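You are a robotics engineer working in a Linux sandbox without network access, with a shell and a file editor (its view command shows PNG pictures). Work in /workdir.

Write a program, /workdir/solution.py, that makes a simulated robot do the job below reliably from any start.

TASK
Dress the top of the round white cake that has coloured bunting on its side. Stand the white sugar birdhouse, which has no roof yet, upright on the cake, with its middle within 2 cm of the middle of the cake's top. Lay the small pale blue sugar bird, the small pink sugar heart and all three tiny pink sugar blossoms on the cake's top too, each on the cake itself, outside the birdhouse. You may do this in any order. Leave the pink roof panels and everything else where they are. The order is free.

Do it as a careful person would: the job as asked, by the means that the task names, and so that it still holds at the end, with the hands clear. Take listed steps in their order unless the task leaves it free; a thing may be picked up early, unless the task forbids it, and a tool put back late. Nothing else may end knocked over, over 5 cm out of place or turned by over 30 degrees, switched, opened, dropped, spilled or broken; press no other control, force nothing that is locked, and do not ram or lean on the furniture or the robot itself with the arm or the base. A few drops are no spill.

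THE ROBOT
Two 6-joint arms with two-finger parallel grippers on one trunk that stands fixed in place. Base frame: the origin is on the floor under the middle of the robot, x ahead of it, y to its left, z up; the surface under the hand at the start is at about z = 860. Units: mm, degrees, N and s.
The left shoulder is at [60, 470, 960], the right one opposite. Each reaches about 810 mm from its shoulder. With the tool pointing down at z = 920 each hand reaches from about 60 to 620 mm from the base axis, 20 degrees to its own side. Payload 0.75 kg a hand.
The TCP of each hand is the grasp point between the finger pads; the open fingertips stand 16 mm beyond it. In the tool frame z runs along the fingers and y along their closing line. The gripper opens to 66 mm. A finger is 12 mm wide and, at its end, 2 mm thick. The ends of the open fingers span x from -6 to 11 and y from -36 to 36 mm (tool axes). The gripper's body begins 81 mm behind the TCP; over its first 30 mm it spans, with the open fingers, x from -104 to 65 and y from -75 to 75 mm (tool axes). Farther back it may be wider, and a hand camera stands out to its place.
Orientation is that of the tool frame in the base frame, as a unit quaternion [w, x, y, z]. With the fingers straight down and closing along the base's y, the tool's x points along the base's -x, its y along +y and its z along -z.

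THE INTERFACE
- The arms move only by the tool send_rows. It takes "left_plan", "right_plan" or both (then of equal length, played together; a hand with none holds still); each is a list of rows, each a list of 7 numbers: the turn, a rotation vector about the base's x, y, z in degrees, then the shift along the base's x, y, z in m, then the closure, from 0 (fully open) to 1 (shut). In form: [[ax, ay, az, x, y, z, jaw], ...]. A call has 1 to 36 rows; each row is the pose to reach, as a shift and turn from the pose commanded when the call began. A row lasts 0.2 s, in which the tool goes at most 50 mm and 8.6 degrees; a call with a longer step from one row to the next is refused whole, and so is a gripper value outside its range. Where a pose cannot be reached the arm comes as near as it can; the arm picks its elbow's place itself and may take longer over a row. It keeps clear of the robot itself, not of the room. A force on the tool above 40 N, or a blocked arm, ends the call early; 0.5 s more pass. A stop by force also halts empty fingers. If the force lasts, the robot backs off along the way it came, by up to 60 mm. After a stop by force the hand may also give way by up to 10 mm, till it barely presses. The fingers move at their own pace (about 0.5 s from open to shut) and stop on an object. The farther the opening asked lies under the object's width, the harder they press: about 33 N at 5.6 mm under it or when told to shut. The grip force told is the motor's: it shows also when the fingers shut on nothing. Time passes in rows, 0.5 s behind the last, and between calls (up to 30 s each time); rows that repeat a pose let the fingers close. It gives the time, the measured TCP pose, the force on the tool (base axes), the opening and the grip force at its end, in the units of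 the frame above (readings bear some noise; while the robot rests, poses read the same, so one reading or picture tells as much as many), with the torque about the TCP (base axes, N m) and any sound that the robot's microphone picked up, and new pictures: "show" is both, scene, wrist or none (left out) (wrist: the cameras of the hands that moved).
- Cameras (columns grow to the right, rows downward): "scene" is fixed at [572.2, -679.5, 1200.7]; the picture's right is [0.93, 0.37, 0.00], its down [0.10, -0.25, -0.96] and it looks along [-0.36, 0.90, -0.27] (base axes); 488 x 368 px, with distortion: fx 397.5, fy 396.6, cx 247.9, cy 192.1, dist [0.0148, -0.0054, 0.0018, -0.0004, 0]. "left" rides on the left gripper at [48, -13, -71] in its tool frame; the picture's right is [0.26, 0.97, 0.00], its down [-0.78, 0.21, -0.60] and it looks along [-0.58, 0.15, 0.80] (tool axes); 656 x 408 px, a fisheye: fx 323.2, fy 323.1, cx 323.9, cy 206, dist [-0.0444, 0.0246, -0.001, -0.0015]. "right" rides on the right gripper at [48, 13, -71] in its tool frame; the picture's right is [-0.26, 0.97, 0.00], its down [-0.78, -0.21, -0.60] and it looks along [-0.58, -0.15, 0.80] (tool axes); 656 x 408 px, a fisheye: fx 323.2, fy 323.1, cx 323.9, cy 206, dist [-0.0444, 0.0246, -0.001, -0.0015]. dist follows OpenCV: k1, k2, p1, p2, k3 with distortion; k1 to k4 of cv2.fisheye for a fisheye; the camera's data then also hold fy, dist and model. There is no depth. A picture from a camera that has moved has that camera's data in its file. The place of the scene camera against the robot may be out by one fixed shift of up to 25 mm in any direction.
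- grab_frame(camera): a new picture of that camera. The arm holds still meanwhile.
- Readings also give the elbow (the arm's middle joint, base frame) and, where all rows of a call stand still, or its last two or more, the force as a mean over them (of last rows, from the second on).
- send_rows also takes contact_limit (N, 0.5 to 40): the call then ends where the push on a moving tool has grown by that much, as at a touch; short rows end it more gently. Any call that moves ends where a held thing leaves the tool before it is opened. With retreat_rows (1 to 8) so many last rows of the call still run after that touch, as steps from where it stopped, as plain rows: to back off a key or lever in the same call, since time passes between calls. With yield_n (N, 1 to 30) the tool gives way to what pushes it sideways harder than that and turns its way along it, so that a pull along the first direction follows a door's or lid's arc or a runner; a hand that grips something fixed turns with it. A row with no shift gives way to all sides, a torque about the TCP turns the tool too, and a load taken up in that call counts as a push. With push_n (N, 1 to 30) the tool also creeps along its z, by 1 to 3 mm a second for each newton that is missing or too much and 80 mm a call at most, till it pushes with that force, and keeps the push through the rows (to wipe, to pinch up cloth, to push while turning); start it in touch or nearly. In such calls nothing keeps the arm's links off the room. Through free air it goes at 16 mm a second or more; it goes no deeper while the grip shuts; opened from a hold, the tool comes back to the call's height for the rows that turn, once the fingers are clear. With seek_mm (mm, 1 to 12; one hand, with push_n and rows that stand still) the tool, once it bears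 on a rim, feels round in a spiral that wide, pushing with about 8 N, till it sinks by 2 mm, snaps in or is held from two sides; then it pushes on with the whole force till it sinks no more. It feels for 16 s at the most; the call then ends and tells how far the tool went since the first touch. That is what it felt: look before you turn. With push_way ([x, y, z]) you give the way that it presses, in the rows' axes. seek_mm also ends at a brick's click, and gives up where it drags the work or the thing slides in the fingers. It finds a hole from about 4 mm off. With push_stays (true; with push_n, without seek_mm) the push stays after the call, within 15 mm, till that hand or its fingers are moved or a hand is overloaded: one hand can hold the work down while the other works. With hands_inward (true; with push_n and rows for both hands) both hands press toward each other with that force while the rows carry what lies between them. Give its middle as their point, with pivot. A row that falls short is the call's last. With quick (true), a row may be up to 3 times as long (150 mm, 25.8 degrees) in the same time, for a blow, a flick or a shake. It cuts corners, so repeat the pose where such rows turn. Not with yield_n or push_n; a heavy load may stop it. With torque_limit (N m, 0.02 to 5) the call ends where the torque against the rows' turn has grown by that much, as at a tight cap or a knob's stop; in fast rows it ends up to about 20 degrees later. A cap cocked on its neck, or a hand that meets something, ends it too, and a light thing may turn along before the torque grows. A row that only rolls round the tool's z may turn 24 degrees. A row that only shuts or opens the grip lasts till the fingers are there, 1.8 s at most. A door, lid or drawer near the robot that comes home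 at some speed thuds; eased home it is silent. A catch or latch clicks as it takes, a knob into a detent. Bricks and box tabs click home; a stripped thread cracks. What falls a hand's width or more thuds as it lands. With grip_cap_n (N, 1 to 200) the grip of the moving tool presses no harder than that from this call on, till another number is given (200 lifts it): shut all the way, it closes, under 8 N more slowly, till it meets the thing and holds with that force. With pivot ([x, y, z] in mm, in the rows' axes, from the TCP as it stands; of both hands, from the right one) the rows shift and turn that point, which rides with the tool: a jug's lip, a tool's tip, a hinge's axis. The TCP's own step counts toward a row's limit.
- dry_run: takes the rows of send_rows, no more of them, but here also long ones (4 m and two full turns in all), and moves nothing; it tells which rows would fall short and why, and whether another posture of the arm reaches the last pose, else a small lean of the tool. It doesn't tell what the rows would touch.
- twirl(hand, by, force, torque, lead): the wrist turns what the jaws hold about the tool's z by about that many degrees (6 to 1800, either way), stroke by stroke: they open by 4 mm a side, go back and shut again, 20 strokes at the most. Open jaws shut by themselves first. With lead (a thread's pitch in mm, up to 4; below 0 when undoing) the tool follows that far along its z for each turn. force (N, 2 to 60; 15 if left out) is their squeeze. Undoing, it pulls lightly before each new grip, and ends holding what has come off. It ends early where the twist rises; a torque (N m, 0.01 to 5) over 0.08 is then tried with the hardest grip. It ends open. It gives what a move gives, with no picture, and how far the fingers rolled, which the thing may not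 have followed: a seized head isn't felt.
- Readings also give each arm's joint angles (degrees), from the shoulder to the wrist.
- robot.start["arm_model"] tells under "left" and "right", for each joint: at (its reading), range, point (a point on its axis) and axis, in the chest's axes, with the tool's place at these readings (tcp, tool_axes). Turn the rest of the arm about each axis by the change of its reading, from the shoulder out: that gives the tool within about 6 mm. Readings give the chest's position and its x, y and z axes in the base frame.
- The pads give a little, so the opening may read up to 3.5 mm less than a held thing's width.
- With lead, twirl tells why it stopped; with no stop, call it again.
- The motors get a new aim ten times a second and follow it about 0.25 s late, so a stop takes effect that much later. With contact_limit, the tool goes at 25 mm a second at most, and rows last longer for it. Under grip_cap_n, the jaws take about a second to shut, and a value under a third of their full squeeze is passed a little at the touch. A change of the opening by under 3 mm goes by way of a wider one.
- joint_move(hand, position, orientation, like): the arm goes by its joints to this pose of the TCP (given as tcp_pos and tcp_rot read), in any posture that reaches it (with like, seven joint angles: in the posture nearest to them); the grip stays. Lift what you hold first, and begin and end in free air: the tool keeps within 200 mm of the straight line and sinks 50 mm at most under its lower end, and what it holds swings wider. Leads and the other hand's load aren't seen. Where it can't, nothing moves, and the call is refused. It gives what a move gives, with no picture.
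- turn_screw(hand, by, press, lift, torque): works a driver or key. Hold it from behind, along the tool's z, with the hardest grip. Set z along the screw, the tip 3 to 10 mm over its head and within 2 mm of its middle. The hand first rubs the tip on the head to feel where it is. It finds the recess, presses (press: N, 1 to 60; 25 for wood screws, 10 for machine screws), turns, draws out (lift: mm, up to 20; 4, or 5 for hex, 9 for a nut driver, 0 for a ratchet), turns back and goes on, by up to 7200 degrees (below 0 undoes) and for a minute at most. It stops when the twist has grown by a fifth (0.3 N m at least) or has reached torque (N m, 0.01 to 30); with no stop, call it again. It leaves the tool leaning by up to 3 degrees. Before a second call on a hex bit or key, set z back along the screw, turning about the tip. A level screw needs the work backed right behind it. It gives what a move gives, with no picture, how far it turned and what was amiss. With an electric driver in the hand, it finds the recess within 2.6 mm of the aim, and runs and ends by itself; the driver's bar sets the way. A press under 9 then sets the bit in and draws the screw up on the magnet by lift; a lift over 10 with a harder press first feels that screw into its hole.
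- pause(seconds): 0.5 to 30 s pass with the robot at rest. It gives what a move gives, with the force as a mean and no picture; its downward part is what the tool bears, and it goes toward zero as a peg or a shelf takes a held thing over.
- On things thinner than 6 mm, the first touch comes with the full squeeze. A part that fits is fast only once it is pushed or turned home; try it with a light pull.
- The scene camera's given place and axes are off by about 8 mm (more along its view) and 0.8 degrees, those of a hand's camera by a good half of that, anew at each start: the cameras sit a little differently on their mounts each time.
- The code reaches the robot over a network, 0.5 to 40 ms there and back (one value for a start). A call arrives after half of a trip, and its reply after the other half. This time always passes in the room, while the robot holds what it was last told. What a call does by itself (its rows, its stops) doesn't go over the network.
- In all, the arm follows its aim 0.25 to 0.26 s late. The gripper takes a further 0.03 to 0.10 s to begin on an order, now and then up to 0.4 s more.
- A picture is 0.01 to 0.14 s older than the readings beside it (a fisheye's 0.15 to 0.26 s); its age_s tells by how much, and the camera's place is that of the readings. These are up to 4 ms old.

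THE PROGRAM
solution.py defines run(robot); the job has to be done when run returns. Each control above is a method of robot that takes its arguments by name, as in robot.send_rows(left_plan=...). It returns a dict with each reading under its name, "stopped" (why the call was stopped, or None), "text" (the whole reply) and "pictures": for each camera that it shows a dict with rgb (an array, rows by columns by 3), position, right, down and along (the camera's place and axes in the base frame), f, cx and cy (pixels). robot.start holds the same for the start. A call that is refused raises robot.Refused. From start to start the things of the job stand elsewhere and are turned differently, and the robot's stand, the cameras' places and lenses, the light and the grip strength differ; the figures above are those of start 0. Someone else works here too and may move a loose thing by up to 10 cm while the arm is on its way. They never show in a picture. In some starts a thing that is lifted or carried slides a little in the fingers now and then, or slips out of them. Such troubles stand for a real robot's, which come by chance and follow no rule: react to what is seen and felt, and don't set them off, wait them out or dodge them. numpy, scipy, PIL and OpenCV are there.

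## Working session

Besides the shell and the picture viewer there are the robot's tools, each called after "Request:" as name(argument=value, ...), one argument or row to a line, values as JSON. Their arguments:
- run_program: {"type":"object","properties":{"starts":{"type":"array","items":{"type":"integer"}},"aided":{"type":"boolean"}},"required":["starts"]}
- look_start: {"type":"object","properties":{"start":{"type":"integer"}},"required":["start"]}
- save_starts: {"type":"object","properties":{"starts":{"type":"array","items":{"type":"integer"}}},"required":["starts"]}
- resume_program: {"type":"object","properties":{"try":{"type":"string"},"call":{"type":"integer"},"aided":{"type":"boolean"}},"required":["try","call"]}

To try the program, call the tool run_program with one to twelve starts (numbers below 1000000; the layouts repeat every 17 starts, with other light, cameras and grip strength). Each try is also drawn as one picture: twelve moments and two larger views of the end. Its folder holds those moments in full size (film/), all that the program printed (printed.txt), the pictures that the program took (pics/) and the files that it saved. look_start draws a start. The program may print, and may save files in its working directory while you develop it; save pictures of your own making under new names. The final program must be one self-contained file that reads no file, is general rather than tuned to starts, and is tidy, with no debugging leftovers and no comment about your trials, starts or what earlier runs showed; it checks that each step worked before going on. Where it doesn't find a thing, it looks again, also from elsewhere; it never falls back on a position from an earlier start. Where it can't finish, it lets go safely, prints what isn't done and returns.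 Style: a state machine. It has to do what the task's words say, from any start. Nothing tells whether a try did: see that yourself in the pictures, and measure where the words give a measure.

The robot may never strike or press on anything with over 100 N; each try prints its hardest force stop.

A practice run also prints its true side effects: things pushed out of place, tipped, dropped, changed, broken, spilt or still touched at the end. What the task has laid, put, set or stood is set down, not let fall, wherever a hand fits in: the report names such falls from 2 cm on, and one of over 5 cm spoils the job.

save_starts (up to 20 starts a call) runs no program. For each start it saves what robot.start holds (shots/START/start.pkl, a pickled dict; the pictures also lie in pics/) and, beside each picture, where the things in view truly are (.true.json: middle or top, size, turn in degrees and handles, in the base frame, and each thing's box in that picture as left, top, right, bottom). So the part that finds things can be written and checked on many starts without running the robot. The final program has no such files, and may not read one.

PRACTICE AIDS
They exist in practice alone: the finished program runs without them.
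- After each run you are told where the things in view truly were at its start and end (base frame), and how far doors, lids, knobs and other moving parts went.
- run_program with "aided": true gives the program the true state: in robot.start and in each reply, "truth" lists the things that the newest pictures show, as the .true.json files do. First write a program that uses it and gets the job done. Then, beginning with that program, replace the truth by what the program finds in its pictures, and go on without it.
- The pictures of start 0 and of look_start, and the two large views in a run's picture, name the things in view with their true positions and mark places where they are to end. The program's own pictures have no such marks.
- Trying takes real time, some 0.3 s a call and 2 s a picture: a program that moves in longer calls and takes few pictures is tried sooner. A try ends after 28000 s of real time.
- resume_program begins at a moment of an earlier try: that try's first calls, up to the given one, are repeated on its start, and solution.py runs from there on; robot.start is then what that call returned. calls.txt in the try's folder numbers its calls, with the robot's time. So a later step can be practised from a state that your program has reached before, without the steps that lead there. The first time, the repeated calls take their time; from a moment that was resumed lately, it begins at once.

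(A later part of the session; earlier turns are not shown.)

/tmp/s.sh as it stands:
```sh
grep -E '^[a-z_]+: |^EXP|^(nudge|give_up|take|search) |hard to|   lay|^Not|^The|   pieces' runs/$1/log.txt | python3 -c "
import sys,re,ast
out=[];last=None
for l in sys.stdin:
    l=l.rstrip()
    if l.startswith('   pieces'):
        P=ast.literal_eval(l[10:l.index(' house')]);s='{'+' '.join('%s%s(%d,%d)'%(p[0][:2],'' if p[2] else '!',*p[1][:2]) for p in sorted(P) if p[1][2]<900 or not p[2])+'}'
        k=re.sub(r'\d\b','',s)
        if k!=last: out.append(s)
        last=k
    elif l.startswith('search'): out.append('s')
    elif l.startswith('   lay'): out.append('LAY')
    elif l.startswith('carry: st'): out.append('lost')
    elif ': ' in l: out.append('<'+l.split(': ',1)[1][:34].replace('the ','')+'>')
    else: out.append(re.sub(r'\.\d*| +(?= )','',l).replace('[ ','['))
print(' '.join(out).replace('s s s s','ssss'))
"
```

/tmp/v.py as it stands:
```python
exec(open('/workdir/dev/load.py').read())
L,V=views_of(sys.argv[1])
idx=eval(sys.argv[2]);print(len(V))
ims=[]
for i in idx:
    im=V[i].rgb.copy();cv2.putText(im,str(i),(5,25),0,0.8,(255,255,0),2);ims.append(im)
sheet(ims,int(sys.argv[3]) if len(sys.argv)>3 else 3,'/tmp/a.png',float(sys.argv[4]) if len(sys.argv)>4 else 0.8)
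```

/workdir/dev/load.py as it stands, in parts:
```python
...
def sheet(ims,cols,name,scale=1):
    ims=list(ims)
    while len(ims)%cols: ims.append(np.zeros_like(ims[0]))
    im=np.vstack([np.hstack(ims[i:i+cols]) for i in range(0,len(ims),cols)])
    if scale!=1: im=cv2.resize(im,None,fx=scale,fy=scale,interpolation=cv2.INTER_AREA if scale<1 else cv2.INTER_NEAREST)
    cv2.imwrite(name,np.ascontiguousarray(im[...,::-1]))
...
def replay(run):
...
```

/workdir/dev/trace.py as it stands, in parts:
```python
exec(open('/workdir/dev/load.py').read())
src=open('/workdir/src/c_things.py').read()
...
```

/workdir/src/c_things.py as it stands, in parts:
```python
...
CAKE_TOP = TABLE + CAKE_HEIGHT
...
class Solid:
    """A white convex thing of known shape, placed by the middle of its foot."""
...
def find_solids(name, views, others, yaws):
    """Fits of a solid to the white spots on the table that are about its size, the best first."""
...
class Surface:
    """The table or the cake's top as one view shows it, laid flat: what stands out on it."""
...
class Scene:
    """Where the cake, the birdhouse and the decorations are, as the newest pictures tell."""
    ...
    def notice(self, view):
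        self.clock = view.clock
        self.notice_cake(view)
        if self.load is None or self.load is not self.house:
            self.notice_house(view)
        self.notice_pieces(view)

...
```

```bash
cd /workdir; export OMP_NUM_THREADS=1; python /tmp/t9.py 012_start{2,3,5,14,15,13,7,10,17} > /tmp/o1 2>&1 & python /tmp/t9.py 012_start23 009_start{1,4,8,9,11,12,16} > /tmp/o2 2>&1; wait; cat /tmp/o1 /tmp/o2 | cut -c1-260
```

```text
start2 bi:l0, he:l8, bl:l15, bl:r0, bl:r8, house56:r15 
start3 bi:l0, he:l0, bl:l8, bl:r8, bl:r15, house22:r31 awk8 
start5 bi:l0, he:l15, bl:l8, bl:r15, bl:r0, house22:r8 
start14 bi:l15, he:l8, bl:l15, bl:r8 awk6, bl:r0, house22:r8 
start15 he:l0 t8, bl:l0, bl:r15, bl:r0, NUDGE bird [373. 108.], bi:l15 c5, house22:r15 
start13 bi:l0, he:l8, bl:l15, bl:r0, ASIDE[ 435. -240.] house22:r8, bl:r8, house22:r8 
start7 bi:l15, he:l0 c3, bl:l15, bl:r8, ASIDE[ 465. -240.] house22:r8, bl:r8, house22:r8 
start10 bi:l0, he:l15, bl:l15, bl:r8, bl:r15, house22:r8 
start17 bi:l0, he:l8, bl:l15, bl:r0, bl:r8, house22:r15 
start23 bi:l8, he:l8, bl:l15, bl:r21, bl:r0, house22:r15 
start1 bi:l0, he:l21, bl:l8, bl:r8, bl:r26, house22:r21 
start4 bi:l15, he:l15, bl:l8, bl:r0, bl:r8, house22:r15 
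start8 bi:l0, he:l8, bl:l15, bl:r0, bl:r0, house22:r8 
start9 bi:l8, he:l15, bl:l15, bl:r15, bl:r8, house22:r26 
start11 bi:l0, he:l8, bl:l15, bl:r8, bl:r8, house22:r8 
start12 bi:l0, he:l8, bl:l15, bl:r15, bl:r0, house22:r8 
start16 bi:l0, he:l8, bl:l15, bl:r0, bl:r21, house22:r15 
```

Request:
run_program(
  starts=[66,83,92,109,64,81,78,95,69,86,55,60],
)

```text
start 66: the program ran to its end; ended at 541 s after 200 calls; force stops 0; side effects: none; picture: runs/029_start66/film.png
truly, at the start (base frame, mm): sugar bird middle [371.0, 112.0, 862.0], turned 34.0 degrees; display cake top top [340.0, 0.0, 960.0], turned -90.0 degrees; sugar blossom middle [339.0, -292.0, 862.0], turned -123.0 degrees; sugar blossom middle [400.0, -252.0, 862.0], turned -149.0 degrees; sugar blossom middle [477.0, 128.0, 862.0], turned -152.0 degrees; sugar heart middle [403.0, 150.0, 861.0], turned 62.0 degrees; sugar birdhouse middle [451.0, -305.0, 905.0], turned 0.0 degrees; display cake middle [340.0, 0.0, 910.0], turned -90.0 degrees
truly, at the end (base frame, mm): sugar bird middle [385.0, 5.0, 962.0], turned 142.0 degrees; display cake top top [340.0, 0.0, 960.0], turned -90.0 degrees; sugar blossom middle [314.0, -43.0, 962.0], turned -105.0 degrees; sugar blossom middle [379.0, -26.0, 962.0], turned -68.0 degrees; sugar blossom middle [290.0, 10.0, 962.0], turned 172.0 degrees; sugar heart middle [311.0, 38.0, 961.0], turned 75.0 degrees; sugar birdhouse middle [337.0, 4.0, 1005.0], turned 80.0 degrees
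truly, parts that move: plunger button slides from 0 (shut) to 5 (open) mm: -0 at the start, -0 to -0 on the way, -0 at the end; turntable plate turns from 0 (shut) to 360 (open) degrees: -0 at the start, -0 to -0 on the way, -0 at the end
The cake is dressed.

start 83: the program ran to its end; ended at 538 s after 194 calls; force stops 0; side effects: none; picture: runs/029_start83/film.png
truly, at the start (base frame, mm): sugar bird middle [371.0, 112.0, 862.0], turned 34.0 degrees; display cake top top [340.0, 0.0, 960.0], turned -90.0 degrees; sugar blossom middle [339.0, -292.0, 862.0], turned -123.0 degrees; sugar blossom middle [400.0, -252.0, 862.0], turned -149.0 degrees; sugar blossom middle [477.0, 128.0, 862.0], turned -152.0 degrees; sugar heart middle [403.0, 150.0, 861.0], turned 62.0 degrees; sugar birdhouse middle [451.0, -305.0, 905.0], turned 0.0 degrees; display cake middle [340.0, 0.0, 910.0], turned -90.0 degrees; sugar roof panel middle [642.0, -153.0, 877.0], turned -84.0 degrees; drying pad middle [645.0, -195.0, 869.0], turned -87.0 degrees; sugar roof panel middle [648.0, -237.0, 877.0], turned -93.0 degrees
truly, at the end (base frame, mm): sugar bird middle [385.0, 4.0, 962.0], turned 142.0 degrees; display cake top top [340.0, 0.0, 960.0], turned -90.0 degrees; sugar blossom middle [315.0, -42.0, 962.0], turned -104.0 degrees; sugar blossom middle [292.0, 9.0, 962.0], turned -149.0 degrees; sugar heart middle [316.0, 43.0, 961.0], turned 4.0 degrees; sugar birdhouse middle [340.0, 4.0, 1005.0], turned 46.0 degrees
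truly, parts that move: plunger button slides from 0 (shut) to 5 (open) mm: -0 at the start, -0 to -0 on the way, -0 at the end; turntable plate turns from 0 (shut) to 360 (open) degrees: -0 at the start, -0 to -0 on the way, -0 at the end
The cake is dressed.

start 92: the program ran to its end; ended at 611 s after 224 calls; force stops 0; side effects: none; picture: runs/029_start92/film.png
truly, at the start (base frame, mm): sugar bird middle [423.0, 130.0, 862.0], turned -25.0 degrees; display cake top top [340.0, 0.0, 960.0], turned -90.0 degrees; sugar blossom middle [243.0, -71.0, 862.0], turned -93.0 degrees; sugar blossom middle [480.0, 241.0, 862.0], turned -19.0 degrees; sugar heart middle [259.0, 153.0, 861.0], turned -173.0 degrees; sugar birdhouse middle [459.0, -151.0, 905.0], turned 0.0 degrees; display cake middle [340.0, 0.0, 910.0], turned -90.0 degrees; sugar perch middle [602.0, 245.0, 880.0], turned -90.0 degrees
truly, at the end (base frame, mm): sugar bird middle [295.0, 15.0, 962.0], turned -75.0 degrees; display cake top top [340.0, 0.0, 960.0], turned -90.0 degrees; sugar blossom middle [362.0, -45.0, 962.0], turned -83.0 degrees; sugar blossom middle [317.0, -45.0, 962.0], turned -136.0 degrees; sugar blossom middle [388.0, 1.0, 962.0], turned -60.0 degrees; sugar heart middle [359.0, 48.0, 961.0], turned 16.0 degrees; sugar birdhouse middle [341.0, 0.0, 1005.0], turned 86.0 degrees
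truly, parts that move: plunger button slides from 0 (shut) to 5 (open) mm: -0 at the start, -0 to -0 on the way, -0 at the end; turntable plate turns from 0 (shut) to 360 (open) degrees: -0 at the start, -0 to -0 on the way, -0 at the end
The cake is dressed.

start 109: the program ran to its end; ended at 459 s after 183 calls; force stops 0; side effects: none; picture: runs/029_start109/film.png
truly, at the start (base frame, mm): sugar bird middle [423.0, 130.0, 862.0], turned -25.0 degrees; display cake top top [340.0, 0.0, 960.0], turned -90.0 degrees; sugar blossom middle [243.0, -71.0, 862.0], turned -93.0 degrees; sugar blossom middle [480.0, 241.0, 862.0], turned -19.0 degrees; sugar heart middle [259.0, 153.0, 861.0], turned -173.0 degrees; sugar birdhouse middle [459.0, -151.0, 905.0], turned 0.0 degrees; display cake middle [340.0, 0.0, 910.0], turned -90.0 degrees; sugar perch middle [602.0, 245.0, 880.0], turned -90.0 degrees; drying pad middle [635.0, 195.0, 869.0], turned -94.0 degrees; sugar disc middle [660.0, 197.0, 876.0], turned -90.0 degrees
truly, at the end (base frame, mm): sugar bird middle [297.0, 14.0, 962.0], turned -76.0 degrees; display cake top top [340.0, -1.0, 960.0], turned -90.0 degrees; sugar blossom middle [365.0, -43.0, 962.0], turned -83.0 degrees; sugar blossom middle [317.0, -45.0, 962.0], turned -135.0 degrees; sugar blossom middle [390.0, -2.0, 962.0], turned -59.0 degrees; sugar heart middle [360.0, 48.0, 961.0], turned 16.0 degrees; sugar birdhouse middle [336.0, 1.0, 1005.0], turned 61.0 degrees
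truly, parts that move: plunger button slides from 0 (shut) to 5 (open) mm: -0 at the start, -0 to -0 on the way, -0 at the end; turntable plate turns from 0 (shut) to 360 (open) degrees: -0 at the start, -0 to -0 on the way, -0 at the end
The cake is dressed.

start 64: the program ran to its end; ended at 482 s after 187 calls; force stops 0; side effects: none; picture: runs/029_start64/film.png
truly, at the start (base frame, mm): sugar bird middle [510.0, 203.0, 862.0], turned 162.0 degrees; display cake top top [340.0, 0.0, 960.0], turned -90.0 degrees; sugar blossom middle [471.0, -271.0, 862.0], turned -32.0 degrees; sugar blossom middle [428.0, 307.0, 862.0], turned -81.0 degrees; sugar heart middle [434.0, 107.0, 861.0], turned -122.0 degrees; sugar birdhouse middle [481.0, -163.0, 905.0], turned 0.0 degrees; display cake middle [340.0, 0.0, 910.0], turned -90.0 degrees; sugar roof panel middle [642.0, -153.0, 877.0], turned -84.0 degrees
truly, at the end (base frame, mm): sugar bird middle [294.0, 22.0, 962.0], turned 125.0 degrees; display cake top top [340.0, 0.0, 960.0], turned -90.0 degrees; sugar blossom middle [315.0, -45.0, 962.0], turned -49.0 degrees; sugar blossom middle [364.0, 45.0, 962.0], turned -152.0 degrees; sugar heart middle [387.0, -7.0, 961.0], turned -15.0 degrees; sugar birdhouse middle [341.0, 2.0, 1005.0], turned 65.0 degrees
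truly, parts that move: plunger button slides from 0 (shut) to 5 (open) mm: -0 at the start, -0 to -0 on the way, -0 at the end; turntable plate turns from 0 (shut) to 360 (open) degrees: -0 at the start, -0 to -0 on the way, -0 at the end
The cake is dressed.

start 81: the program ran to its end; ended at 462 s after 177 calls; force stops 0; side effects: none; picture: runs/029_start81/film.png
truly, at the start (base frame, mm): sugar bird middle [510.0, 203.0, 862.0], turned 162.0 degrees; display cake top top [340.0, 0.0, 960.0], turned -90.0 degrees; sugar blossom middle [471.0, -271.0, 862.0], turned -32.0 degrees; sugar blossom middle [428.0, 307.0, 862.0], turned -81.0 degrees; sugar heart middle [434.0, 107.0, 861.0], turned -122.0 degrees; sugar birdhouse middle [481.0, -163.0, 905.0], turned 0.0 degrees; display cake middle [340.0, 0.0, 910.0], turned -90.0 degrees; sugar roof panel middle [642.0, -153.0, 877.0], turned -84.0 degrees
truly, at the end (base frame, mm): sugar bird middle [292.0, 21.0, 962.0], turned 124.0 degrees; display cake top top [340.0, 0.0, 960.0], turned -89.0 degrees; sugar blossom middle [367.0, -47.0, 962.0], turned -44.0 degrees; sugar blossom middle [314.0, -45.0, 962.0], turned -48.0 degrees; sugar blossom middle [387.0, 0.0, 962.0], turned -134.0 degrees; sugar heart middle [366.0, 47.0, 961.0], turned -77.0 degrees; sugar birdhouse middle [339.0, 2.0, 1005.0], turned 66.0 degrees
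truly, parts that move: plunger button slides from 0 (shut) to 5 (open) mm: -0 at the start, -0 to -0 on the way, -0 at the end; turntable plate turns from 0 (shut) to 360 (open) degrees: -0 at the start, -0 to -0 on the way, -0 at the end; kitchen scale tare button slides from 0 (shut) to 2 (open) mm: -0 at the start, -0 to -0 on the way, -0 at the end
The cake is dressed.

start 78: the program ran to its end; ended at 405 s after 157 calls; force stops 0; side effects: none; picture: runs/029_start78/film.png
truly, at the start (base frame, mm): sugar bird middle [455.0, 281.0, 862.0], turned -100.0 degrees; display cake top top [340.0, 0.0, 960.0], turned -90.0 degrees; sugar blossom middle [281.0, -134.0, 862.0], turned -126.0 degrees; sugar blossom middle [413.0, -279.0, 862.0], turned -19.0 degrees; sugar blossom middle [401.0, 311.0, 862.0], turned -22.0 degrees; sugar heart middle [456.0, 87.0, 861.0], turned -51.0 degrees; sugar birdhouse middle [355.0, -233.0, 905.0], turned 0.0 degrees; display cake middle [340.0, 0.0, 910.0], turned -90.0 degrees; sugar roof panel middle [642.0, -153.0, 877.0], turned -84.0 degrees
truly, at the end (base frame, mm): sugar bird middle [293.0, 19.0, 962.0], turned 125.0 degrees; display cake top top [340.0, 0.0, 960.0], turned -90.0 degrees; sugar blossom middle [384.0, -20.0, 962.0], turned -83.0 degrees; sugar blossom middle [323.0, 45.0, 962.0], turned 19.0 degrees; sugar heart middle [366.0, 46.0, 961.0], turned -74.0 degrees; sugar birdhouse middle [340.0, -1.0, 1005.0], turned 51.0 degrees
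truly, parts that move: plunger button slides from 0 (shut) to 5 (open) mm: -0 at the start, -0 to -0 on the way, -0 at the end; turntable plate turns from 0 (shut) to 360 (open) degrees: -0 at the start, -0 to -0 on the way, -0 at the end
The cake is dressed.

start 95: the program ran to its end; ended at 647 s after 213 calls; force stops 0; side effects: none; picture: runs/029_start95/film.png
truly, at the start (base frame, mm): sugar bird middle [455.0, 281.0, 862.0], turned -100.0 degrees; display cake top top [340.0, 0.0, 960.0], turned -90.0 degrees; sugar blossom middle [281.0, -134.0, 862.0], turned -126.0 degrees; sugar blossom middle [413.0, -279.0, 862.0], turned -19.0 degrees; sugar blossom middle [401.0, 311.0, 862.0], turned -22.0 degrees; sugar heart middle [456.0, 87.0, 861.0], turned -51.0 degrees; sugar birdhouse middle [355.0, -233.0, 905.0], turned 0.0 degrees; display cake middle [340.0, 0.0, 910.0], turned -90.0 degrees; sugar roof panel middle [642.0, -153.0, 877.0], turned -84.0 degrees
truly, at the end (base frame, mm): sugar bird middle [297.0, 25.0, 962.0], turned 130.0 degrees; display cake top top [343.0, 0.0, 960.0], turned -90.0 degrees; sugar blossom middle [318.0, -42.0, 962.0], turned -137.0 degrees; sugar blossom middle [325.0, 46.0, 962.0], turned 1.0 degrees; sugar heart middle [370.0, 46.0, 961.0], turned -75.0 degrees; sugar birdhouse middle [344.0, 0.0, 1005.0], turned 55.0 degrees
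truly, parts that move: plunger button slides from 0 (shut) to 5 (open) mm: -0 at the start, -0 to -0 on the way, -0 at the end; turntable plate turns from 0 (shut) to 360 (open) degrees: -0 at the start, -0 to -0 on the way, -0 at the end
Not done, or not seen done: blossom

start 69: the program ran to its end; ended at 396 s after 155 calls; force stops 0; side effects: none; picture: runs/029_start69/film.png
truly, at the start (base frame, mm): sugar bird middle [363.0, 326.0, 862.0], turned 58.0 degrees; display cake top top [340.0, 50.0, 960.0], turned -90.0 degrees; sugar blossom middle [235.0, -180.0, 862.0], turned 166.0 degrees; sugar blossom middle [296.0, -180.0, 862.0], turned -172.0 degrees; sugar heart middle [332.0, 160.0, 861.0], turned 104.0 degrees; sugar birdhouse middle [387.0, -236.0, 905.0], turned 0.0 degrees; display cake middle [340.0, 50.0, 910.0], turned -90.0 degrees; sugar roof panel middle [642.0, -103.0, 877.0], turned -84.0 degrees
truly, at the end (base frame, mm): sugar bird middle [295.0, 55.0, 962.0], turned -75.0 degrees; display cake top top [340.0, 50.0, 960.0], turned -90.0 degrees; sugar blossom middle [316.0, 6.0, 962.0], turned 167.0 degrees; sugar blossom middle [316.0, 94.0, 962.0], turned 44.0 degrees; sugar heart middle [372.0, 11.0, 961.0], turned 159.0 degrees; sugar birdhouse middle [342.0, 50.0, 1005.0], turned 65.0 degrees
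truly, parts that move: plunger button slides from 0 (shut) to 5 (open) mm: -0 at the start, -0 to -0 on the way, -0 at the end; turntable plate turns from 0 (shut) to 360 (open) degrees: -0 at the start, -0 to -0 on the way, -0 at the end
The cake is dressed.

start 86: the program ran to its end; ended at 394 s after 159 calls; force stops 0; side effects: none; picture: runs/029_start86/film.png
truly, at the start (base frame, mm): sugar bird middle [363.0, 326.0, 862.0], turned 58.0 degrees; display cake top top [340.0, 50.0, 960.0], turned -90.0 degrees; sugar blossom middle [235.0, -180.0, 862.0], turned 166.0 degrees; sugar blossom middle [296.0, -180.0, 862.0], turned -172.0 degrees; sugar blossom middle [409.0, 167.0, 862.0], turned 37.0 degrees; sugar heart middle [332.0, 160.0, 861.0], turned 104.0 degrees; sugar birdhouse middle [387.0, -236.0, 905.0], turned 0.0 degrees; display cake middle [340.0, 50.0, 910.0], turned -90.0 degrees; sugar roof panel middle [642.0, -103.0, 877.0], turned -84.0 degrees
truly, at the end (base frame, mm): sugar bird middle [294.0, 55.0, 962.0], turned -76.0 degrees; display cake top top [340.0, 51.0, 960.0], turned -90.0 degrees; sugar blossom middle [316.0, 7.0, 962.0], turned 168.0 degrees; sugar blossom middle [317.0, 97.0, 962.0], turned 44.0 degrees; sugar heart middle [375.0, 14.0, 961.0], turned 163.0 degrees; sugar birdhouse middle [341.0, 52.0, 1005.0], turned 61.0 degrees
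truly, parts that move: plunger button slides from 0 (shut) to 5 (open) mm: -0 at the start, -0 to -0 on the way, -0 at the end; turntable plate turns from 0 (shut) to 360 (open) degrees: -0 at the start, -0 to -0 on the way, -0 at the end
The cake is dressed.

start 55: the program ran to its end; ended at 410 s after 160 calls; force stops 0; side effects: none; picture: runs/029_start55/film.png
truly, at the start (base frame, mm): sugar bird middle [422.0, 124.0, 862.0], turned 33.0 degrees; display cake top top [340.0, 0.0, 960.0], turned -90.0 degrees; sugar blossom middle [301.0, -209.0, 862.0], turned 55.0 degrees; sugar blossom middle [512.0, 257.0, 862.0], turned -107.0 degrees; sugar heart middle [263.0, 134.0, 861.0], turned -84.0 degrees; sugar birdhouse middle [441.0, -316.0, 905.0], turned 0.0 degrees; display cake middle [340.0, 0.0, 910.0], turned -90.0 degrees; sugar roof panel middle [642.0, -153.0, 877.0], turned -84.0 degrees; drying pad middle [645.0, -195.0, 869.0], turned -87.0 degrees; sugar roof panel middle [648.0, -237.0, 877.0], turned -93.0 degrees; sugar perch middle [602.0, 245.0, 880.0], turned -90.0 degrees
truly, at the end (base frame, mm): sugar bird middle [293.0, 18.0, 962.0], turned 141.0 degrees; display cake top top [340.0, 0.0, 960.0], turned -90.0 degrees; sugar blossom middle [364.0, -45.0, 962.0], turned 60.0 degrees; sugar blossom middle [316.0, -44.0, 962.0], turned 151.0 degrees; sugar blossom middle [365.0, 45.0, 962.0], turned -152.0 degrees; sugar heart middle [390.0, -3.0, 961.0], turned -84.0 degrees; sugar birdhouse middle [341.0, 0.0, 1005.0], turned 55.0 degrees
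truly, parts that move: plunger button slides from 0 (shut) to 5 (open) mm: -0 at the start, -0 to -0 on the way, -0 at the end; turntable plate turns from 0 (shut) to 360 (open) degrees: -0 at the start, -0 to -0 on the way, -0 at the end
The cake is dressed.

start 60: the program ran to its end; ended at 452 s after 176 calls; force stops 0; side effects: none; picture: runs/029_start60/film.png
truly, at the start (base frame, mm): sugar bird middle [438.0, 194.0, 862.0], turned 88.0 degrees; display cake top top [390.0, 0.0, 960.0], turned -90.0 degrees; sugar blossom middle [402.0, -278.0, 862.0], turned -72.0 degrees; sugar blossom middle [505.0, 139.0, 862.0], turned -20.0 degrees; sugar heart middle [376.0, 179.0, 861.0], turned -33.0 degrees; sugar birdhouse middle [547.0, -99.0, 905.0], turned 0.0 degrees; display cake middle [390.0, 0.0, 910.0], turned -90.0 degrees
truly, at the end (base frame, mm): sugar bird middle [359.0, 34.0, 962.0], turned -77.0 degrees; display cake top top [390.0, 0.0, 960.0], turned -90.0 degrees; sugar blossom middle [415.0, 47.0, 962.0], turned -79.0 degrees; sugar heart middle [342.0, 4.0, 961.0], turned -58.0 degrees; sugar birdhouse middle [390.0, 1.0, 1005.0], turned 65.0 degrees
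truly, parts that move: turntable plate turns from 0 (shut) to 360 (open) degrees: -0 at the start, -0 to -0 on the way, -0 at the end; plunger button slides from 0 (shut) to 5 (open) mm: -0 at the start, -0 to -0 on the way, -0 at the end
The cake is dressed.
```

```bash
cd /workdir; for s in 66 83 92 109 64 81 78 69 86 55 60; do echo "== $s: $(grep -E '^[a-z_]+: |hard to|^Not|^nudge' runs/029_start$s/log.txt | cut -c1-70 | tr '\n' ';')"; done; bash /tmp/s.sh 029_start95; grep -n -E '^[a-z_]+ |^[a-z_]+:|width|lay|moved|pieces|pic' runs/029_start95/log.txt | cut -c1-250 | sed -n '28,110p'
```

```text
== 66: align: the heart isn't under the hand;nudge bird [350. 109. 882. -70.  21.];take: the bird has left the fingers;
== 83: nudge bird [350. 108. 882. -70.  26.];take: the bird has left the fingers;
== 92: carry: stopped in row 7 (left hand): the held thing left the tool; the;align: the blossom isn't under the hand;
== 109: 
== 64: align: the heart isn't under the hand;
== 81: 
== 78: 
== 69: 
== 86: 
== 55: 
== 60: carry: stopped in row 23 (right hand): the held thing left the tool; t;
{bi(457,279) bl(282,-138) bl(405,307) bl(414,-285) he(460,83)} take bird [457 278 882 36 0] LAY {bl(282,-138) bl(407,306) bl(414,-285) he(460,84)} take heart [462 81 882 -96 15] LAY {bl(282,-138) bl(407,306) bl(414,-285)} take blossom [407 306 882 -24 0] LAY {bl(282,-138) bl(414,-285)} take blossom [284 -139 882 90 0] LAY {bl(414,-285)} take blossom [415 -284 882 124 15] LAY {} take birdhouse [356 -238 973 -0 8] LAY {bi!(297,14)} nudge bird [302 38 982 -40 15] {} {bi!(300,10)} nudge bird [306 37 982 -40 15] {} {bi!(303,16)} {} <blossom>
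46:   [pic 13 call 41 t 142.8]
48:choose bird [ 298.   18. 1020. -100.    0.]
49:   pieces [('blossom', [407.0, 306.0, 860.0], 1), ('heart', [460.0, 84.0, 860.0], 1), ('blossom', [282.0, -138.0, 860.0], 1), ('blossom', [414.0, -285.0, 860.0], 1), ('bird', [300.0, 22.0, 960.0], 1)] house [ 356.21 -236.45  860.  ] cake [342.26  
50:approach heart [ 298.   18. 1020. -100.    0.]
51:   [pic 14 call 42 t 148.8]
53:align heart [465. 112. 977. -98.  15.]
54:   [pic 15 call 45 t 158.2]
56:   moved [ 0.33 -0.13  0.  ] [461.95  80.39 860.   -94.61  15.  ] gap 11.9
57:take heart [462.  81. 882. -96.  15.]
65:   width 13.2 13.1 [-0.21 -0.57  1.11]
66:carry heart [462.  80. 876. -95.  15.]
67:   [pic 16 call 54 t 173.3]
69:lower heart [ 368.   37.  977. -120.   15.]
70:   lay [368.12  38.71 960.  ] [ 368.12   38.71  960.   -120.     15.  ] 13.2
75:let_go heart [ 368.   39.  962. -120.   15.]
76:verify heart [ 368.   39.  985. -120.   15.]
77:   [pic 17 call 63 t 185.7]
79:   [pic 18 call 64 t 190.5]
81:choose heart [ 297.   74. 1060.  -59.    8.]
82:   pieces [('blossom', [407.0, 306.0, 860.0], 1), ('blossom', [282.0, -138.0, 860.0], 1), ('blossom', [414.0, -285.0, 860.0], 1), ('bird', [294.0, 19.0, 960.0], 1), ('heart', [368.0, 44.0, 960.0], 1)] house [ 355.35 -235.87  860.  ] cake [342.14  
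83:approach blossom [ 297.   74. 1060.  -59.    8.]
84:   [pic 19 call 65 t 198.8]
86:align blossom [408. 306. 977. -22.   0.]
87:   [pic 20 call 68 t 210.2]
89:   moved [0.74 0.02 0.  ] [407.73 306.17 860.   -23.18   0.  ] gap 60.0
90:take blossom [407. 306. 882. -24.   0.]
98:   width 9.9 10.7 [-0.04  0.46  1.69]
99:carry blossom [408. 306. 876. -23.   0.]
100:   [pic 21 call 77 t 228.5]
102:lower blossom [327.  44. 977.   0.   0.]
103:   lay [327.    43.54 960.  ] [327.    43.54 960.     0.     0.  ] 9.8
108:let_go blossom [327.  44. 960.   0.   0.]
109:verify blossom [327.  44. 985.   0.   0.]
110:   [pic 22 call 86 t 240.2]
112:choose blossom [ 327.   44. 1020.    0.    0.]
113:   pieces [('blossom', [282.0, -138.0, 860.0], 1), ('blossom', [414.0, -285.0, 860.0], 1), ('bird', [295.0, 18.0, 960.0], 1), ('heart', [369.0, 42.0, 960.0], 1), ('blossom', [322.0, 42.0, 960.0], 1)] house [ 355.33 -236.45  860.  ] cake [342.17  
114:approach blossom [ 327.   44. 1020.    0.    0.]
115:   [pic 23 call 88 t 254.1]
117:align blossom [ 282. -153.  977.   88.    8.]
118:   [pic 24 call 91 t 262.1]
120:   moved [-0.36  0.2   0.  ] [ 283.53 -138.79  860.     89.72    0.  ] gap 11.4
121:take blossom [ 284. -139.  882.   90.    0.]
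129:   width 9.1 9.8 [-0.73 -0.18  0.35]
130:carry blossom [ 284. -139.  875.   90.    0.]
131:   [pic 25 call 100 t 279.1]
133:lower blossom [319. -48. 977.  80.   0.]
134:   lay [318.13 -47.97 960.  ] [318.13 -47.97 960.    80.     0.  ] 9.1
139:let_go blossom [318. -48. 960.  80.   0.]
140:verify blossom [318. -48. 985.  80.   0.]
141:   [pic 26 call 109 t 291.2]
143:choose blossom [ 318.  -48. 1020.   80.    0.]
144:   pieces [('blossom', [414.0, -285.0, 860.0], 1), ('bird', [297.0, 16.0, 960.0], 1), ('heart', [370.0, 40.0, 960.0], 1), ('blossom', [323.0, 39.0, 960.0], 1), ('blossom', [317.0, -47.0, 960.0], 1)] house [ 355.33 -236.45  860.  ] cake [343.54  -
145:approach blossom [ 318.  -48. 1020.   80.    0.]
146:   [pic 27 call 110 t 298.6]
148:align blossom [ 422. -297.  977.  125.    8.]
149:   [pic 28 call 113 t 310.1]
151:   moved [-0.55 -1.08  0.  ] [ 414.03 -284.92  860.    125.57   15.  ] gap 20.7
152:take blossom [ 415. -284.  882.  124.   15.]
161:   width 10.0 10.3 [ 0.73 -0.37  0.3 ]
162:carry blossom [ 414. -285.  875.  126.   15.]
163:   [pic 29 call 123 t 329.5]
165:lower blossom [385. -23. 977.  60.  15.]
166:   lay [384.62 -23.18 960.  ] [384.62 -23.18 960.    60.    15.  ] 9.8
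171:let_go blossom [385. -23. 960.  60.  15.]
172:verify blossom [385. -23. 985.  60.  15.]
173:   [pic 30 call 132 t 342.5]
175:choose blossom [ 360.  -57. 1020.   60.    0.]
176:   pieces [('bird', [297.0, 14.0, 960.0], 1), ('heart', [370.0, 41.0, 960.0], 1), ('blossom', [325.0, 38.0, 960.0], 1), ('blossom', [318.0, -47.0, 960.0], 1), ('blossom', [384.0, -20.0, 960.0], 1)] house [ 357.12 -238.2   860.  ] cake [344.17  -5
177:approach birdhouse [ 360.  -57. 1020.   60.    0.]
178:   [pic 31 call 133 t 347.6]
180:align birdhouse [ 339. -238. 1011.    0.    8.]
181:   [pic 32 call 136 t 352.2]
183:   moved [-0.94 -0.32  0.  ] [ 354.71 -237.9   882.     -0.09    8.  ] gap 60.0
184:take birdhouse [ 356. -238.  973.   -0.    8.]
191:   width 45.4 45.0 [ 0.2  -0.26 -1.53]
193:carry birdhouse [ 355. -238.  897.   -0.    8.]
194:   [pic 33 call 144 t 370.2]
197:lower birdhouse [ 330.  -28. 1059.   55.    8.]
198:   lay [344.17  -5.33 960.  ] [343.75  -5.8  981.38  55.     7.63] 45.4
203:   [pic 34 call 150 t 380.7]
206:let_go birdhouse [344.  -6. 980.  55.   8.]
207:verify birdhouse [ 314.  -49. 1068.   55.    8.]
208:   [pic 35 call 154 t 391.5]
```

```bash
cd /workdir; sed -n '207,330p' runs/029_start95/log.txt | grep -v 'house fit' | sed "s/\.0//g; s/'//g" | cut -c1-270; python /tmp/v.py 029_start95 "[30,34,35,36,37,38,39,40,41,42,43,44]" 3 0.7
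```

```text
verify birdhouse [ 314.  -49. 1068.   55.    8.]
   [pic 35 call 154 t 391.5]
   [pic 36 call 155 t 395.9]
choose birdhouse [ 255.  -19. 1068.    9.    8.]
   pieces [(bird, [297, 14, 960], 0), (heart, [370, 42, 960], 1), (blossom, [324, 39, 960], 1), (blossom, [317, -45, 960], 1), (blossom, [381, -20, 960], 1)] house [344.2   -3.71 960.  ] cake [343.29  -45 860.  ]
approach bird [ 255.  -19. 1068.    9.    8.]
   [pic 37 call 157 t 415.7]
align bird [ 245.   36. 1068.    0.   26.]
   [pic 38 call 159 t 427.6]
nudge bird [302.  38. 982. -40.  15.]
   stroke [277.65  18.32 960.   -90.    38.  ] [16.  0.  0.  0.  0.] [295.82  18.32 960.  ] False
   lower 14 [-0.86  17 -0.37] -1.5
   lower 9 [-0.96 -0.24  1.24] 6.1
   lower 5 [-0.96 -0.68 -0.42] 5.1
   touch 3 -0.5 [-1.   -0.64 -0.42] 7.8 438.2
   touch 2 -0.5 [-1.   -0.64 -0.42] 9.4 439.2
   nudged [-3.52 -27 -0.1 ] [-12.7, 11.7, 1.8]
   [pic 39 call 171 t 448.8]
choose bird [ 294.  103. 1068.  -90.   38.]
   pieces [(heart, [372, 44, 960], 1), (blossom, [326, 43, 960], 1), (blossom, [318, -45, 960], 1), (blossom, [384, -20, 960], 1), (bird, [299, 18, 960], 1)] house [346.54  -6.6  960.  ] cake [346.18  -4.5  860.  ]
inspect bird [ 294.  103. 1068.  -90.   38.]
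   [pic 40 call 173 t 460.3]
choose bird [ 296.  -80. 1068.   59.    8.]
   pieces [(heart, [372, 43, 960], 1), (blossom, [326, 42, 960], 1), (blossom, [319, -48, 960], 1), (blossom, [384, -21, 960], 1), (bird, [300, 10, 960], 0)] house [346.32  -7.56 960.  ] cake [345.96  -5.46 860.  ]
approach bird [ 296.  -80. 1068.   59.    8.]
   [pic 41 call 175 t 479.7]
align bird [ 282.   54. 1068.  -40.   21.]
   [pic 42 call 177 t 490.6]
nudge bird [306.  37. 982. -40.  15.]
   stroke [282.7   -16 960.   -40.    15.  ] [10.28 12.26  0.    0.    0.  ] [298.18  17.39 960.  ] False
   lower 14 [ 0.35 -0.72  1.22] 1.9
   lower 9 [ 0.12  0.91 -1.11] 5.5
   lower 5 [ 0.74  0.51 -0.55] 5.5
   touch 3 -0.1 [ 0.96  0.93 -0.55] 14.4 499
   touch 2 -0.1 [ 0.88  0.96 -0.55] 1.9 499.9
   nudged [-48 -2.42 -0.72] [5.9, -20.3, 5.2]
   [pic 43 call 189 t 508.5]
choose bird [ 271.   30. 1068.  -40.   15.]
   pieces [(heart, [371, 43, 960], 1), (blossom, [325, 42, 960], 1), (blossom, [318, -43, 960], 1), (blossom, [383, -19, 960], 1), (bird, [301, 21, 960], 1)] house [345.57  -3.5  960.  ] cake [3453  -37 860.  ]
inspect bird [ 271.   30. 1068.  -40.   15.]
   [pic 44 call 192 t 523.1]
choose bird [ 378. -103. 1068.  144.    8.]
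   pieces [(heart, [374, 42, 960], 1), (blossom, [328, 42, 960], 1), (blossom, [320, -44, 960], 1), (blossom, [386, -20, 960], 1), (bird, [303, 20, 960], 1)] house [348.35  -4.47 960.  ] cake [347.81  -44 860.  ]
inspect bird [ 378. -103. 1068.  144.    8.]
   [pic 45 call 193 t 526.8]
choose bird [ 374.  -89. 1068.  109.    8.]
   pieces [(heart, [374, 42, 960], 1), (blossom, [328, 41, 960], 1), (blossom, [321, -45, 960], 1), (blossom, [386, -20, 960], 1), (bird, [304, 20, 960], 1)] house [346.5  -3.1 960. ] cake [3481  -4.52 860.  ]
inspect bird [ 374.  -89. 1068.  109.    8.]
   [pic 46 call 196 t 542.3]
choose bird [ 375.   99. 1068. -144.    8.]
   pieces [(heart, [375, 43, 960], 1), (blossom, [329, 43, 960], 1), (blossom, [319, -44, 960], 1), (blossom, [385, -19, 960], 1), (bird, [302, 21, 960], 1)] house [345.1   -2.24 960.  ] cake [346.61  -3.66 860.  ]
inspect bird [ 375.   99. 1068. -144.    8.]
   [pic 47 call 197 t 546]
choose bird [ 375.   81. 1068. -109.    8.]
   pieces [(heart, [375, 43, 960], 1), (blossom, [329, 43, 960], 1), (blossom, [319, -44, 960], 1), (blossom, [385, -19, 960], 1), (bird, [302, 21, 960], 1)] house [345.3   -21 960.  ] cake [346.81  -3.44 860.  ]
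inspect bird [ 375.   81. 1068. -109.    8.]
   [pic 48 call 199 t 558.1]
choose bird [ 298.  -81. 1068.   59.    8.]
   pieces [(heart, [374, 42, 960], 1), (blossom, [329, 42, 960], 1), (blossom, [319, -45, 960], 1), (blossom, [385, -20, 960], 1), (bird, [302, 20, 960], 1)] house [345.16  -38 960.  ] cake [346.67  -4.51 860.  ]
inspect bird [ 298.  -81. 1068.   59.    8.]
   [pic 49 call 201 t 569.4]
choose bird [ 240.   18. 1068.   26.    8.]
   pieces [(heart, [373, 43, 960], 1), (blossom, [325, 41, 960], 1), (blossom, [317, -45, 960], 1), (blossom, [383, -19, 960], 1), (bird, [301, 20, 960], 1)] house [343.54  -1.89 960.  ] cake [3455  -3.32 860.  ]
inspect bird [ 240.   18. 1068.   26.    8.]
   [pic 50 call 202 t 575.6]
choose bird [ 299.   73. 1068.  -59.    8.]
   pieces [(heart, [373, 44, 960], 1), (blossom, [327, 43, 960], 1), (blossom, [319, -44, 960], 1), (blossom, [384, -18, 960], 1), (bird, [302, 22, 960], 1)] house [347.31  -3.27 960.  ] cake [346.28  -2.58 860.  ]
inspect bird [ 299.   73. 1068.  -59.    8.]
   [pic 51 call 204 t 587]
choose bird [ 256.  -17. 1068.    9.    8.]
   pieces [(heart, [373, 43, 960], 1), (blossom, [327, 42, 960], 1), (blossom, [319, -45, 960], 1), (blossom, [384, -19, 960], 1), (bird, [303, 16, 960], 0)] house [347.53  -3.53 960.  ] cake [346.27  -3.66 860.  ]
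approach bird [ 256.  -17. 1068.    9.    8.]
   [pic 52 call 206 t 608.6]
align bird [ 292.  102. 1068.  -70.   38.]
   [pic 53 call 208 t 620]
choose bird [284.  29. 982. -90.  38.]
   pieces [(heart, [373, 45, 960], 1), (blossom, [326, 44, 960], 1), (blossom, [319, -44, 960], 1), (blossom, [385, -18, 960], 1), (bird, [302, 22, 960], 1)] house [347.59  -3.54 960.  ] cake [346.79  -2.48 860.  ]
inspect bird [284.  29. 982. -90.  38.]
   [pic 54 call 210 t 628.7]
choose bird [ 256.   10. 1068.   -9.    8.]
   pieces [(heart, [372, 44, 960], 1), (blossom, [325, 41, 960], 1), (blossom, [318, -44, 960], 1), (blossom, [383, -19, 960], 1), (bird, [301, 20, 960], 1)] house [345.9   -3.87 960.  ] cake [345.18  -31 860.  ]
inspect bird [ 256.   10. 1068.   -9.    8.]
   [pic 55 call 212 t 640.8]
choose bird [ 242.  -20. 1068.  -26.    8.]
   pieces [(heart, [373, 44, 960], 1), (blossom, [326, 42, 960], 1), (blossom, [318, -44, 960], 1), (blossom, [384, -19, 960], 1), (bird, [301, 21, 960], 1)] house [346.81  -3.97 960.  ] cake [3469  -3.11 860.  ]
inspect bird [ 242.  -20. 1068.  -26.    8.]
finish bird [ 242.  -20. 1068.  -26.    8.]
Not done, or not seen done: blossom
56
```

View /tmp/a.png

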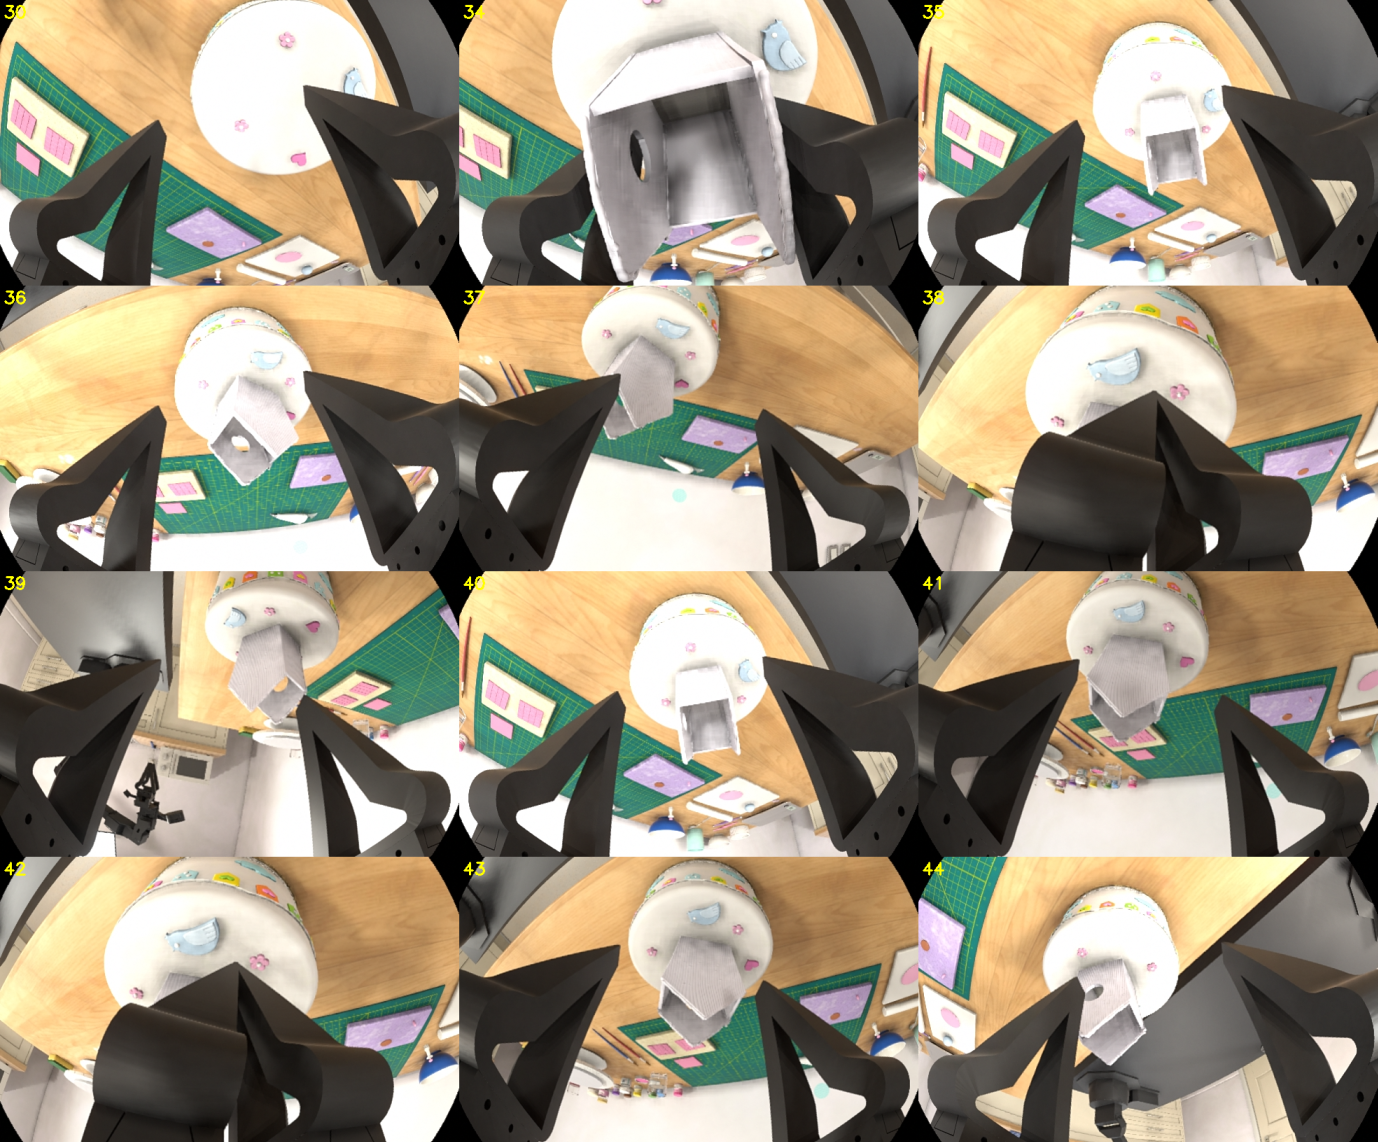

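```bash
cd /workdir; cat > /tmp/e1.py <<'E'
exec(open('/workdir/dev/load.py').read())
run=sys.argv[1];L,V,C=replay(run)
S=Scene(find_solids('cake',V[:10],[],(0,))[0],V[:10]);print(S.white)
S.house=Solid('birdhouse',eval(sys.argv[3]),float(sys.argv[4]))
ims=[]
def DBG2(sf,place,size,coarse,tint,fits):
    if sf.level==CAKE_TOP:
        print('   ',place[:2].round(),'size',size,'c%.2f'%coarse,'tint',tint,[(n,int(t),round(float(o),1)) for t,o,n in fits])
_init=Surface.__init__
def init(self,*a):
    _init(self,*a)
    if self.level==CAKE_TOP:
        im=np.uint8(self.rgb).copy();st=np.uint8(np.clip(self.strength*50,0,255))
        st=np.dstack([st,st,np.where(self.seen,st,90).astype(np.uint8)]);cv2.putText(im,str(i),(3,15),0,0.5,(0,0,0),1)
        ims.extend([im,st]);print(i,V[i].hand,'ground',np.median(self.rgb[self.seen],0))
Surface.__init__=init
for i in eval(sys.argv[2]): S.notice(V[i])
sheet(ims,6,'/tmp/a.png',1)
E
python /tmp/e1.py 029_start95 "[35,36,40,44,45,46,47,48,49,51,54,55]" "(345,-4,960)" 55
```

```text
{'left': array([ 0.  , -0.06]), 'right': array([0., 0.])}
35 right ground [254.67 254.61 254.52]
    [298.  11.] size [13.52 26.31] c0.89 tint [-0.09  0.05] [('bird', 1, 0.5)]
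    [317.   4.] size [44.23 85.88] c0.90 tint [ 0.03 -0.05] []
    [317. -48.] size [ 8.61 10.17] c0.72 tint [0.13 0.09] [('blossom', 1, 0.9)]
    [382. -21.] size [ 9.67 10.85] c0.99 tint [0.19 0.09] []
36 right ground [254.62 254.57 254.42]
    [297.  14.] size [13.87 25.44] c0.75 tint [-0.09  0.02] [('bird', 1, 0.9)]
    [300.  31.] size [ 5.57 20.15] c0.78 tint [ 0.02 -0.06] []
    [334.  31.] size [35.58 95.9 ] c0.91 tint [ 0.03 -0.05] []
    [325. -26.] size [ 6.76 43.17] c0.84 tint [ 0.03 -0.04] []
    [316. -44.] size [8.4  9.75] c0.82 tint [0.12 0.08] []
40 right ground [254.67 254.62 254.51]
    [300.  10.] size [13.62 26.66] c0.90 tint [-0.09  0.05] [('bird', 1, 0.5)]
    [320.   7.] size [46.67 87.5 ] c0.91 tint [ 0.03 -0.05] []
    [320. -48.] size [ 8.96 10.5 ] c0.73 tint [0.15 0.09] [('blossom', 0, 0.8)]
    [344.  62.] size [ 2.1 11.2] c1.25 tint [ 0.07 -0.1 ] []
    [384. -21.] size [ 7.7  10.41] c1.00 tint [0.23 0.09] []
44 right ground [254.67 254.61 254.49]
45 right ground [254.64 254.59 254.44]
46 left ground [252.42 246.76 232.86]
    [329.  43.] size [ 9.1  10.07] c0.85 tint [0.22 0.13] [('blossom', 0, 0.2)]
    [375.  43.] size [12.29 16.1 ] c0.77 tint [0.53 0.33] [('heart', 0, 0.3)]
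    [388. -17.] size [ 8.7  10.83] c1.01 tint [0.26 0.13] []
47 left ground [233.83 226.88 214.38]
    [295.  -3.] size [27.87 80.29] c1.02 tint [-0.06  0.07] []
    [329.  43.] size [ 9.1 10.5] c0.76 tint [0.27 0.13] [('blossom', 0, 0.2)]
    [375.  43.] size [12.41 15.77] c0.72 tint [0.53 0.33] [('heart', 0, 0.3)]
    [388. -17.] size [ 7.7  10.41] c0.97 tint [0.27 0.13] []
48 right ground [254.67 254.61 254.45]
    [319.  -3.] size [45.82 99.39] c0.87 tint [ 0.03 -0.05] []
    [381. -19.] size [15.81 45.09] c0.99 tint [0.17 0.06] []
49 left ground [249.98 242.88 229.79]
    [291. -26.] size [ 36.05 117.28] c0.73 tint [-0.    0.06] []
    [301.  20.] size [18.2  29.18] c0.78 tint [-0.08  0.09] [('bird', 0, 0.1)]
    [317. -45.] size [ 9.13 10.17] c0.83 tint [0.26 0.14] [('blossom', 0, 0.2)]
    [325.  41.] size [ 9.75 11.52] c0.91 tint [0.25 0.13] [('blossom', 0, 0.1)]
51 right ground [254.59 254.55 254.4 ]
    [303.  16.] size [13.87 26.66] c0.77 tint [-0.09  0.04] [('bird', 1, 0.5)]
    [336.  31.] size [46.96 95.45] c0.92 tint [ 0.03 -0.05] []
    [329. -26.] size [ 5.96 42.56] c0.85 tint [ 0.03 -0.04] []
    [318. -44.] size [7.63 9.99] c0.82 tint [0.17 0.09] [('blossom', 1, 0.6)]
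54 left ground [251.9  242.72 228.8 ]
    [301.  20.] size [18.2  29.18] c0.75 tint [-0.09  0.1 ] [('bird', 0, 0.2)]
    [325.  41.] size [ 9.58 11.06] c0.86 tint [0.27 0.14] [('blossom', 0, 0.3)]
    [370.  45.] size [ 8.01 12.99] c1.08 tint [0.54 0.32] []
    [383.  53.] size [ 2.11 19.  ] c1.17 tint [ 0.09 -0.07] []
55 right ground [240.24 234.03 225.02]
    [305. -57.] size [ 8.88 37.01] c0.85 tint [ 0. -0.] []
    [301.  21.] size [18.2  29.18] c0.76 tint [-0.09  0.05] [('bird', 0, 0.4)]
    [318. -44.] size [ 9.47 10.41] c0.88 tint [0.25 0.1 ] [('blossom', 0, 0.2)]
    [326.  42.] size [ 9.75 10.65] c0.86 tint [0.27 0.1 ] [('blossom', 0, 0.3)]
```

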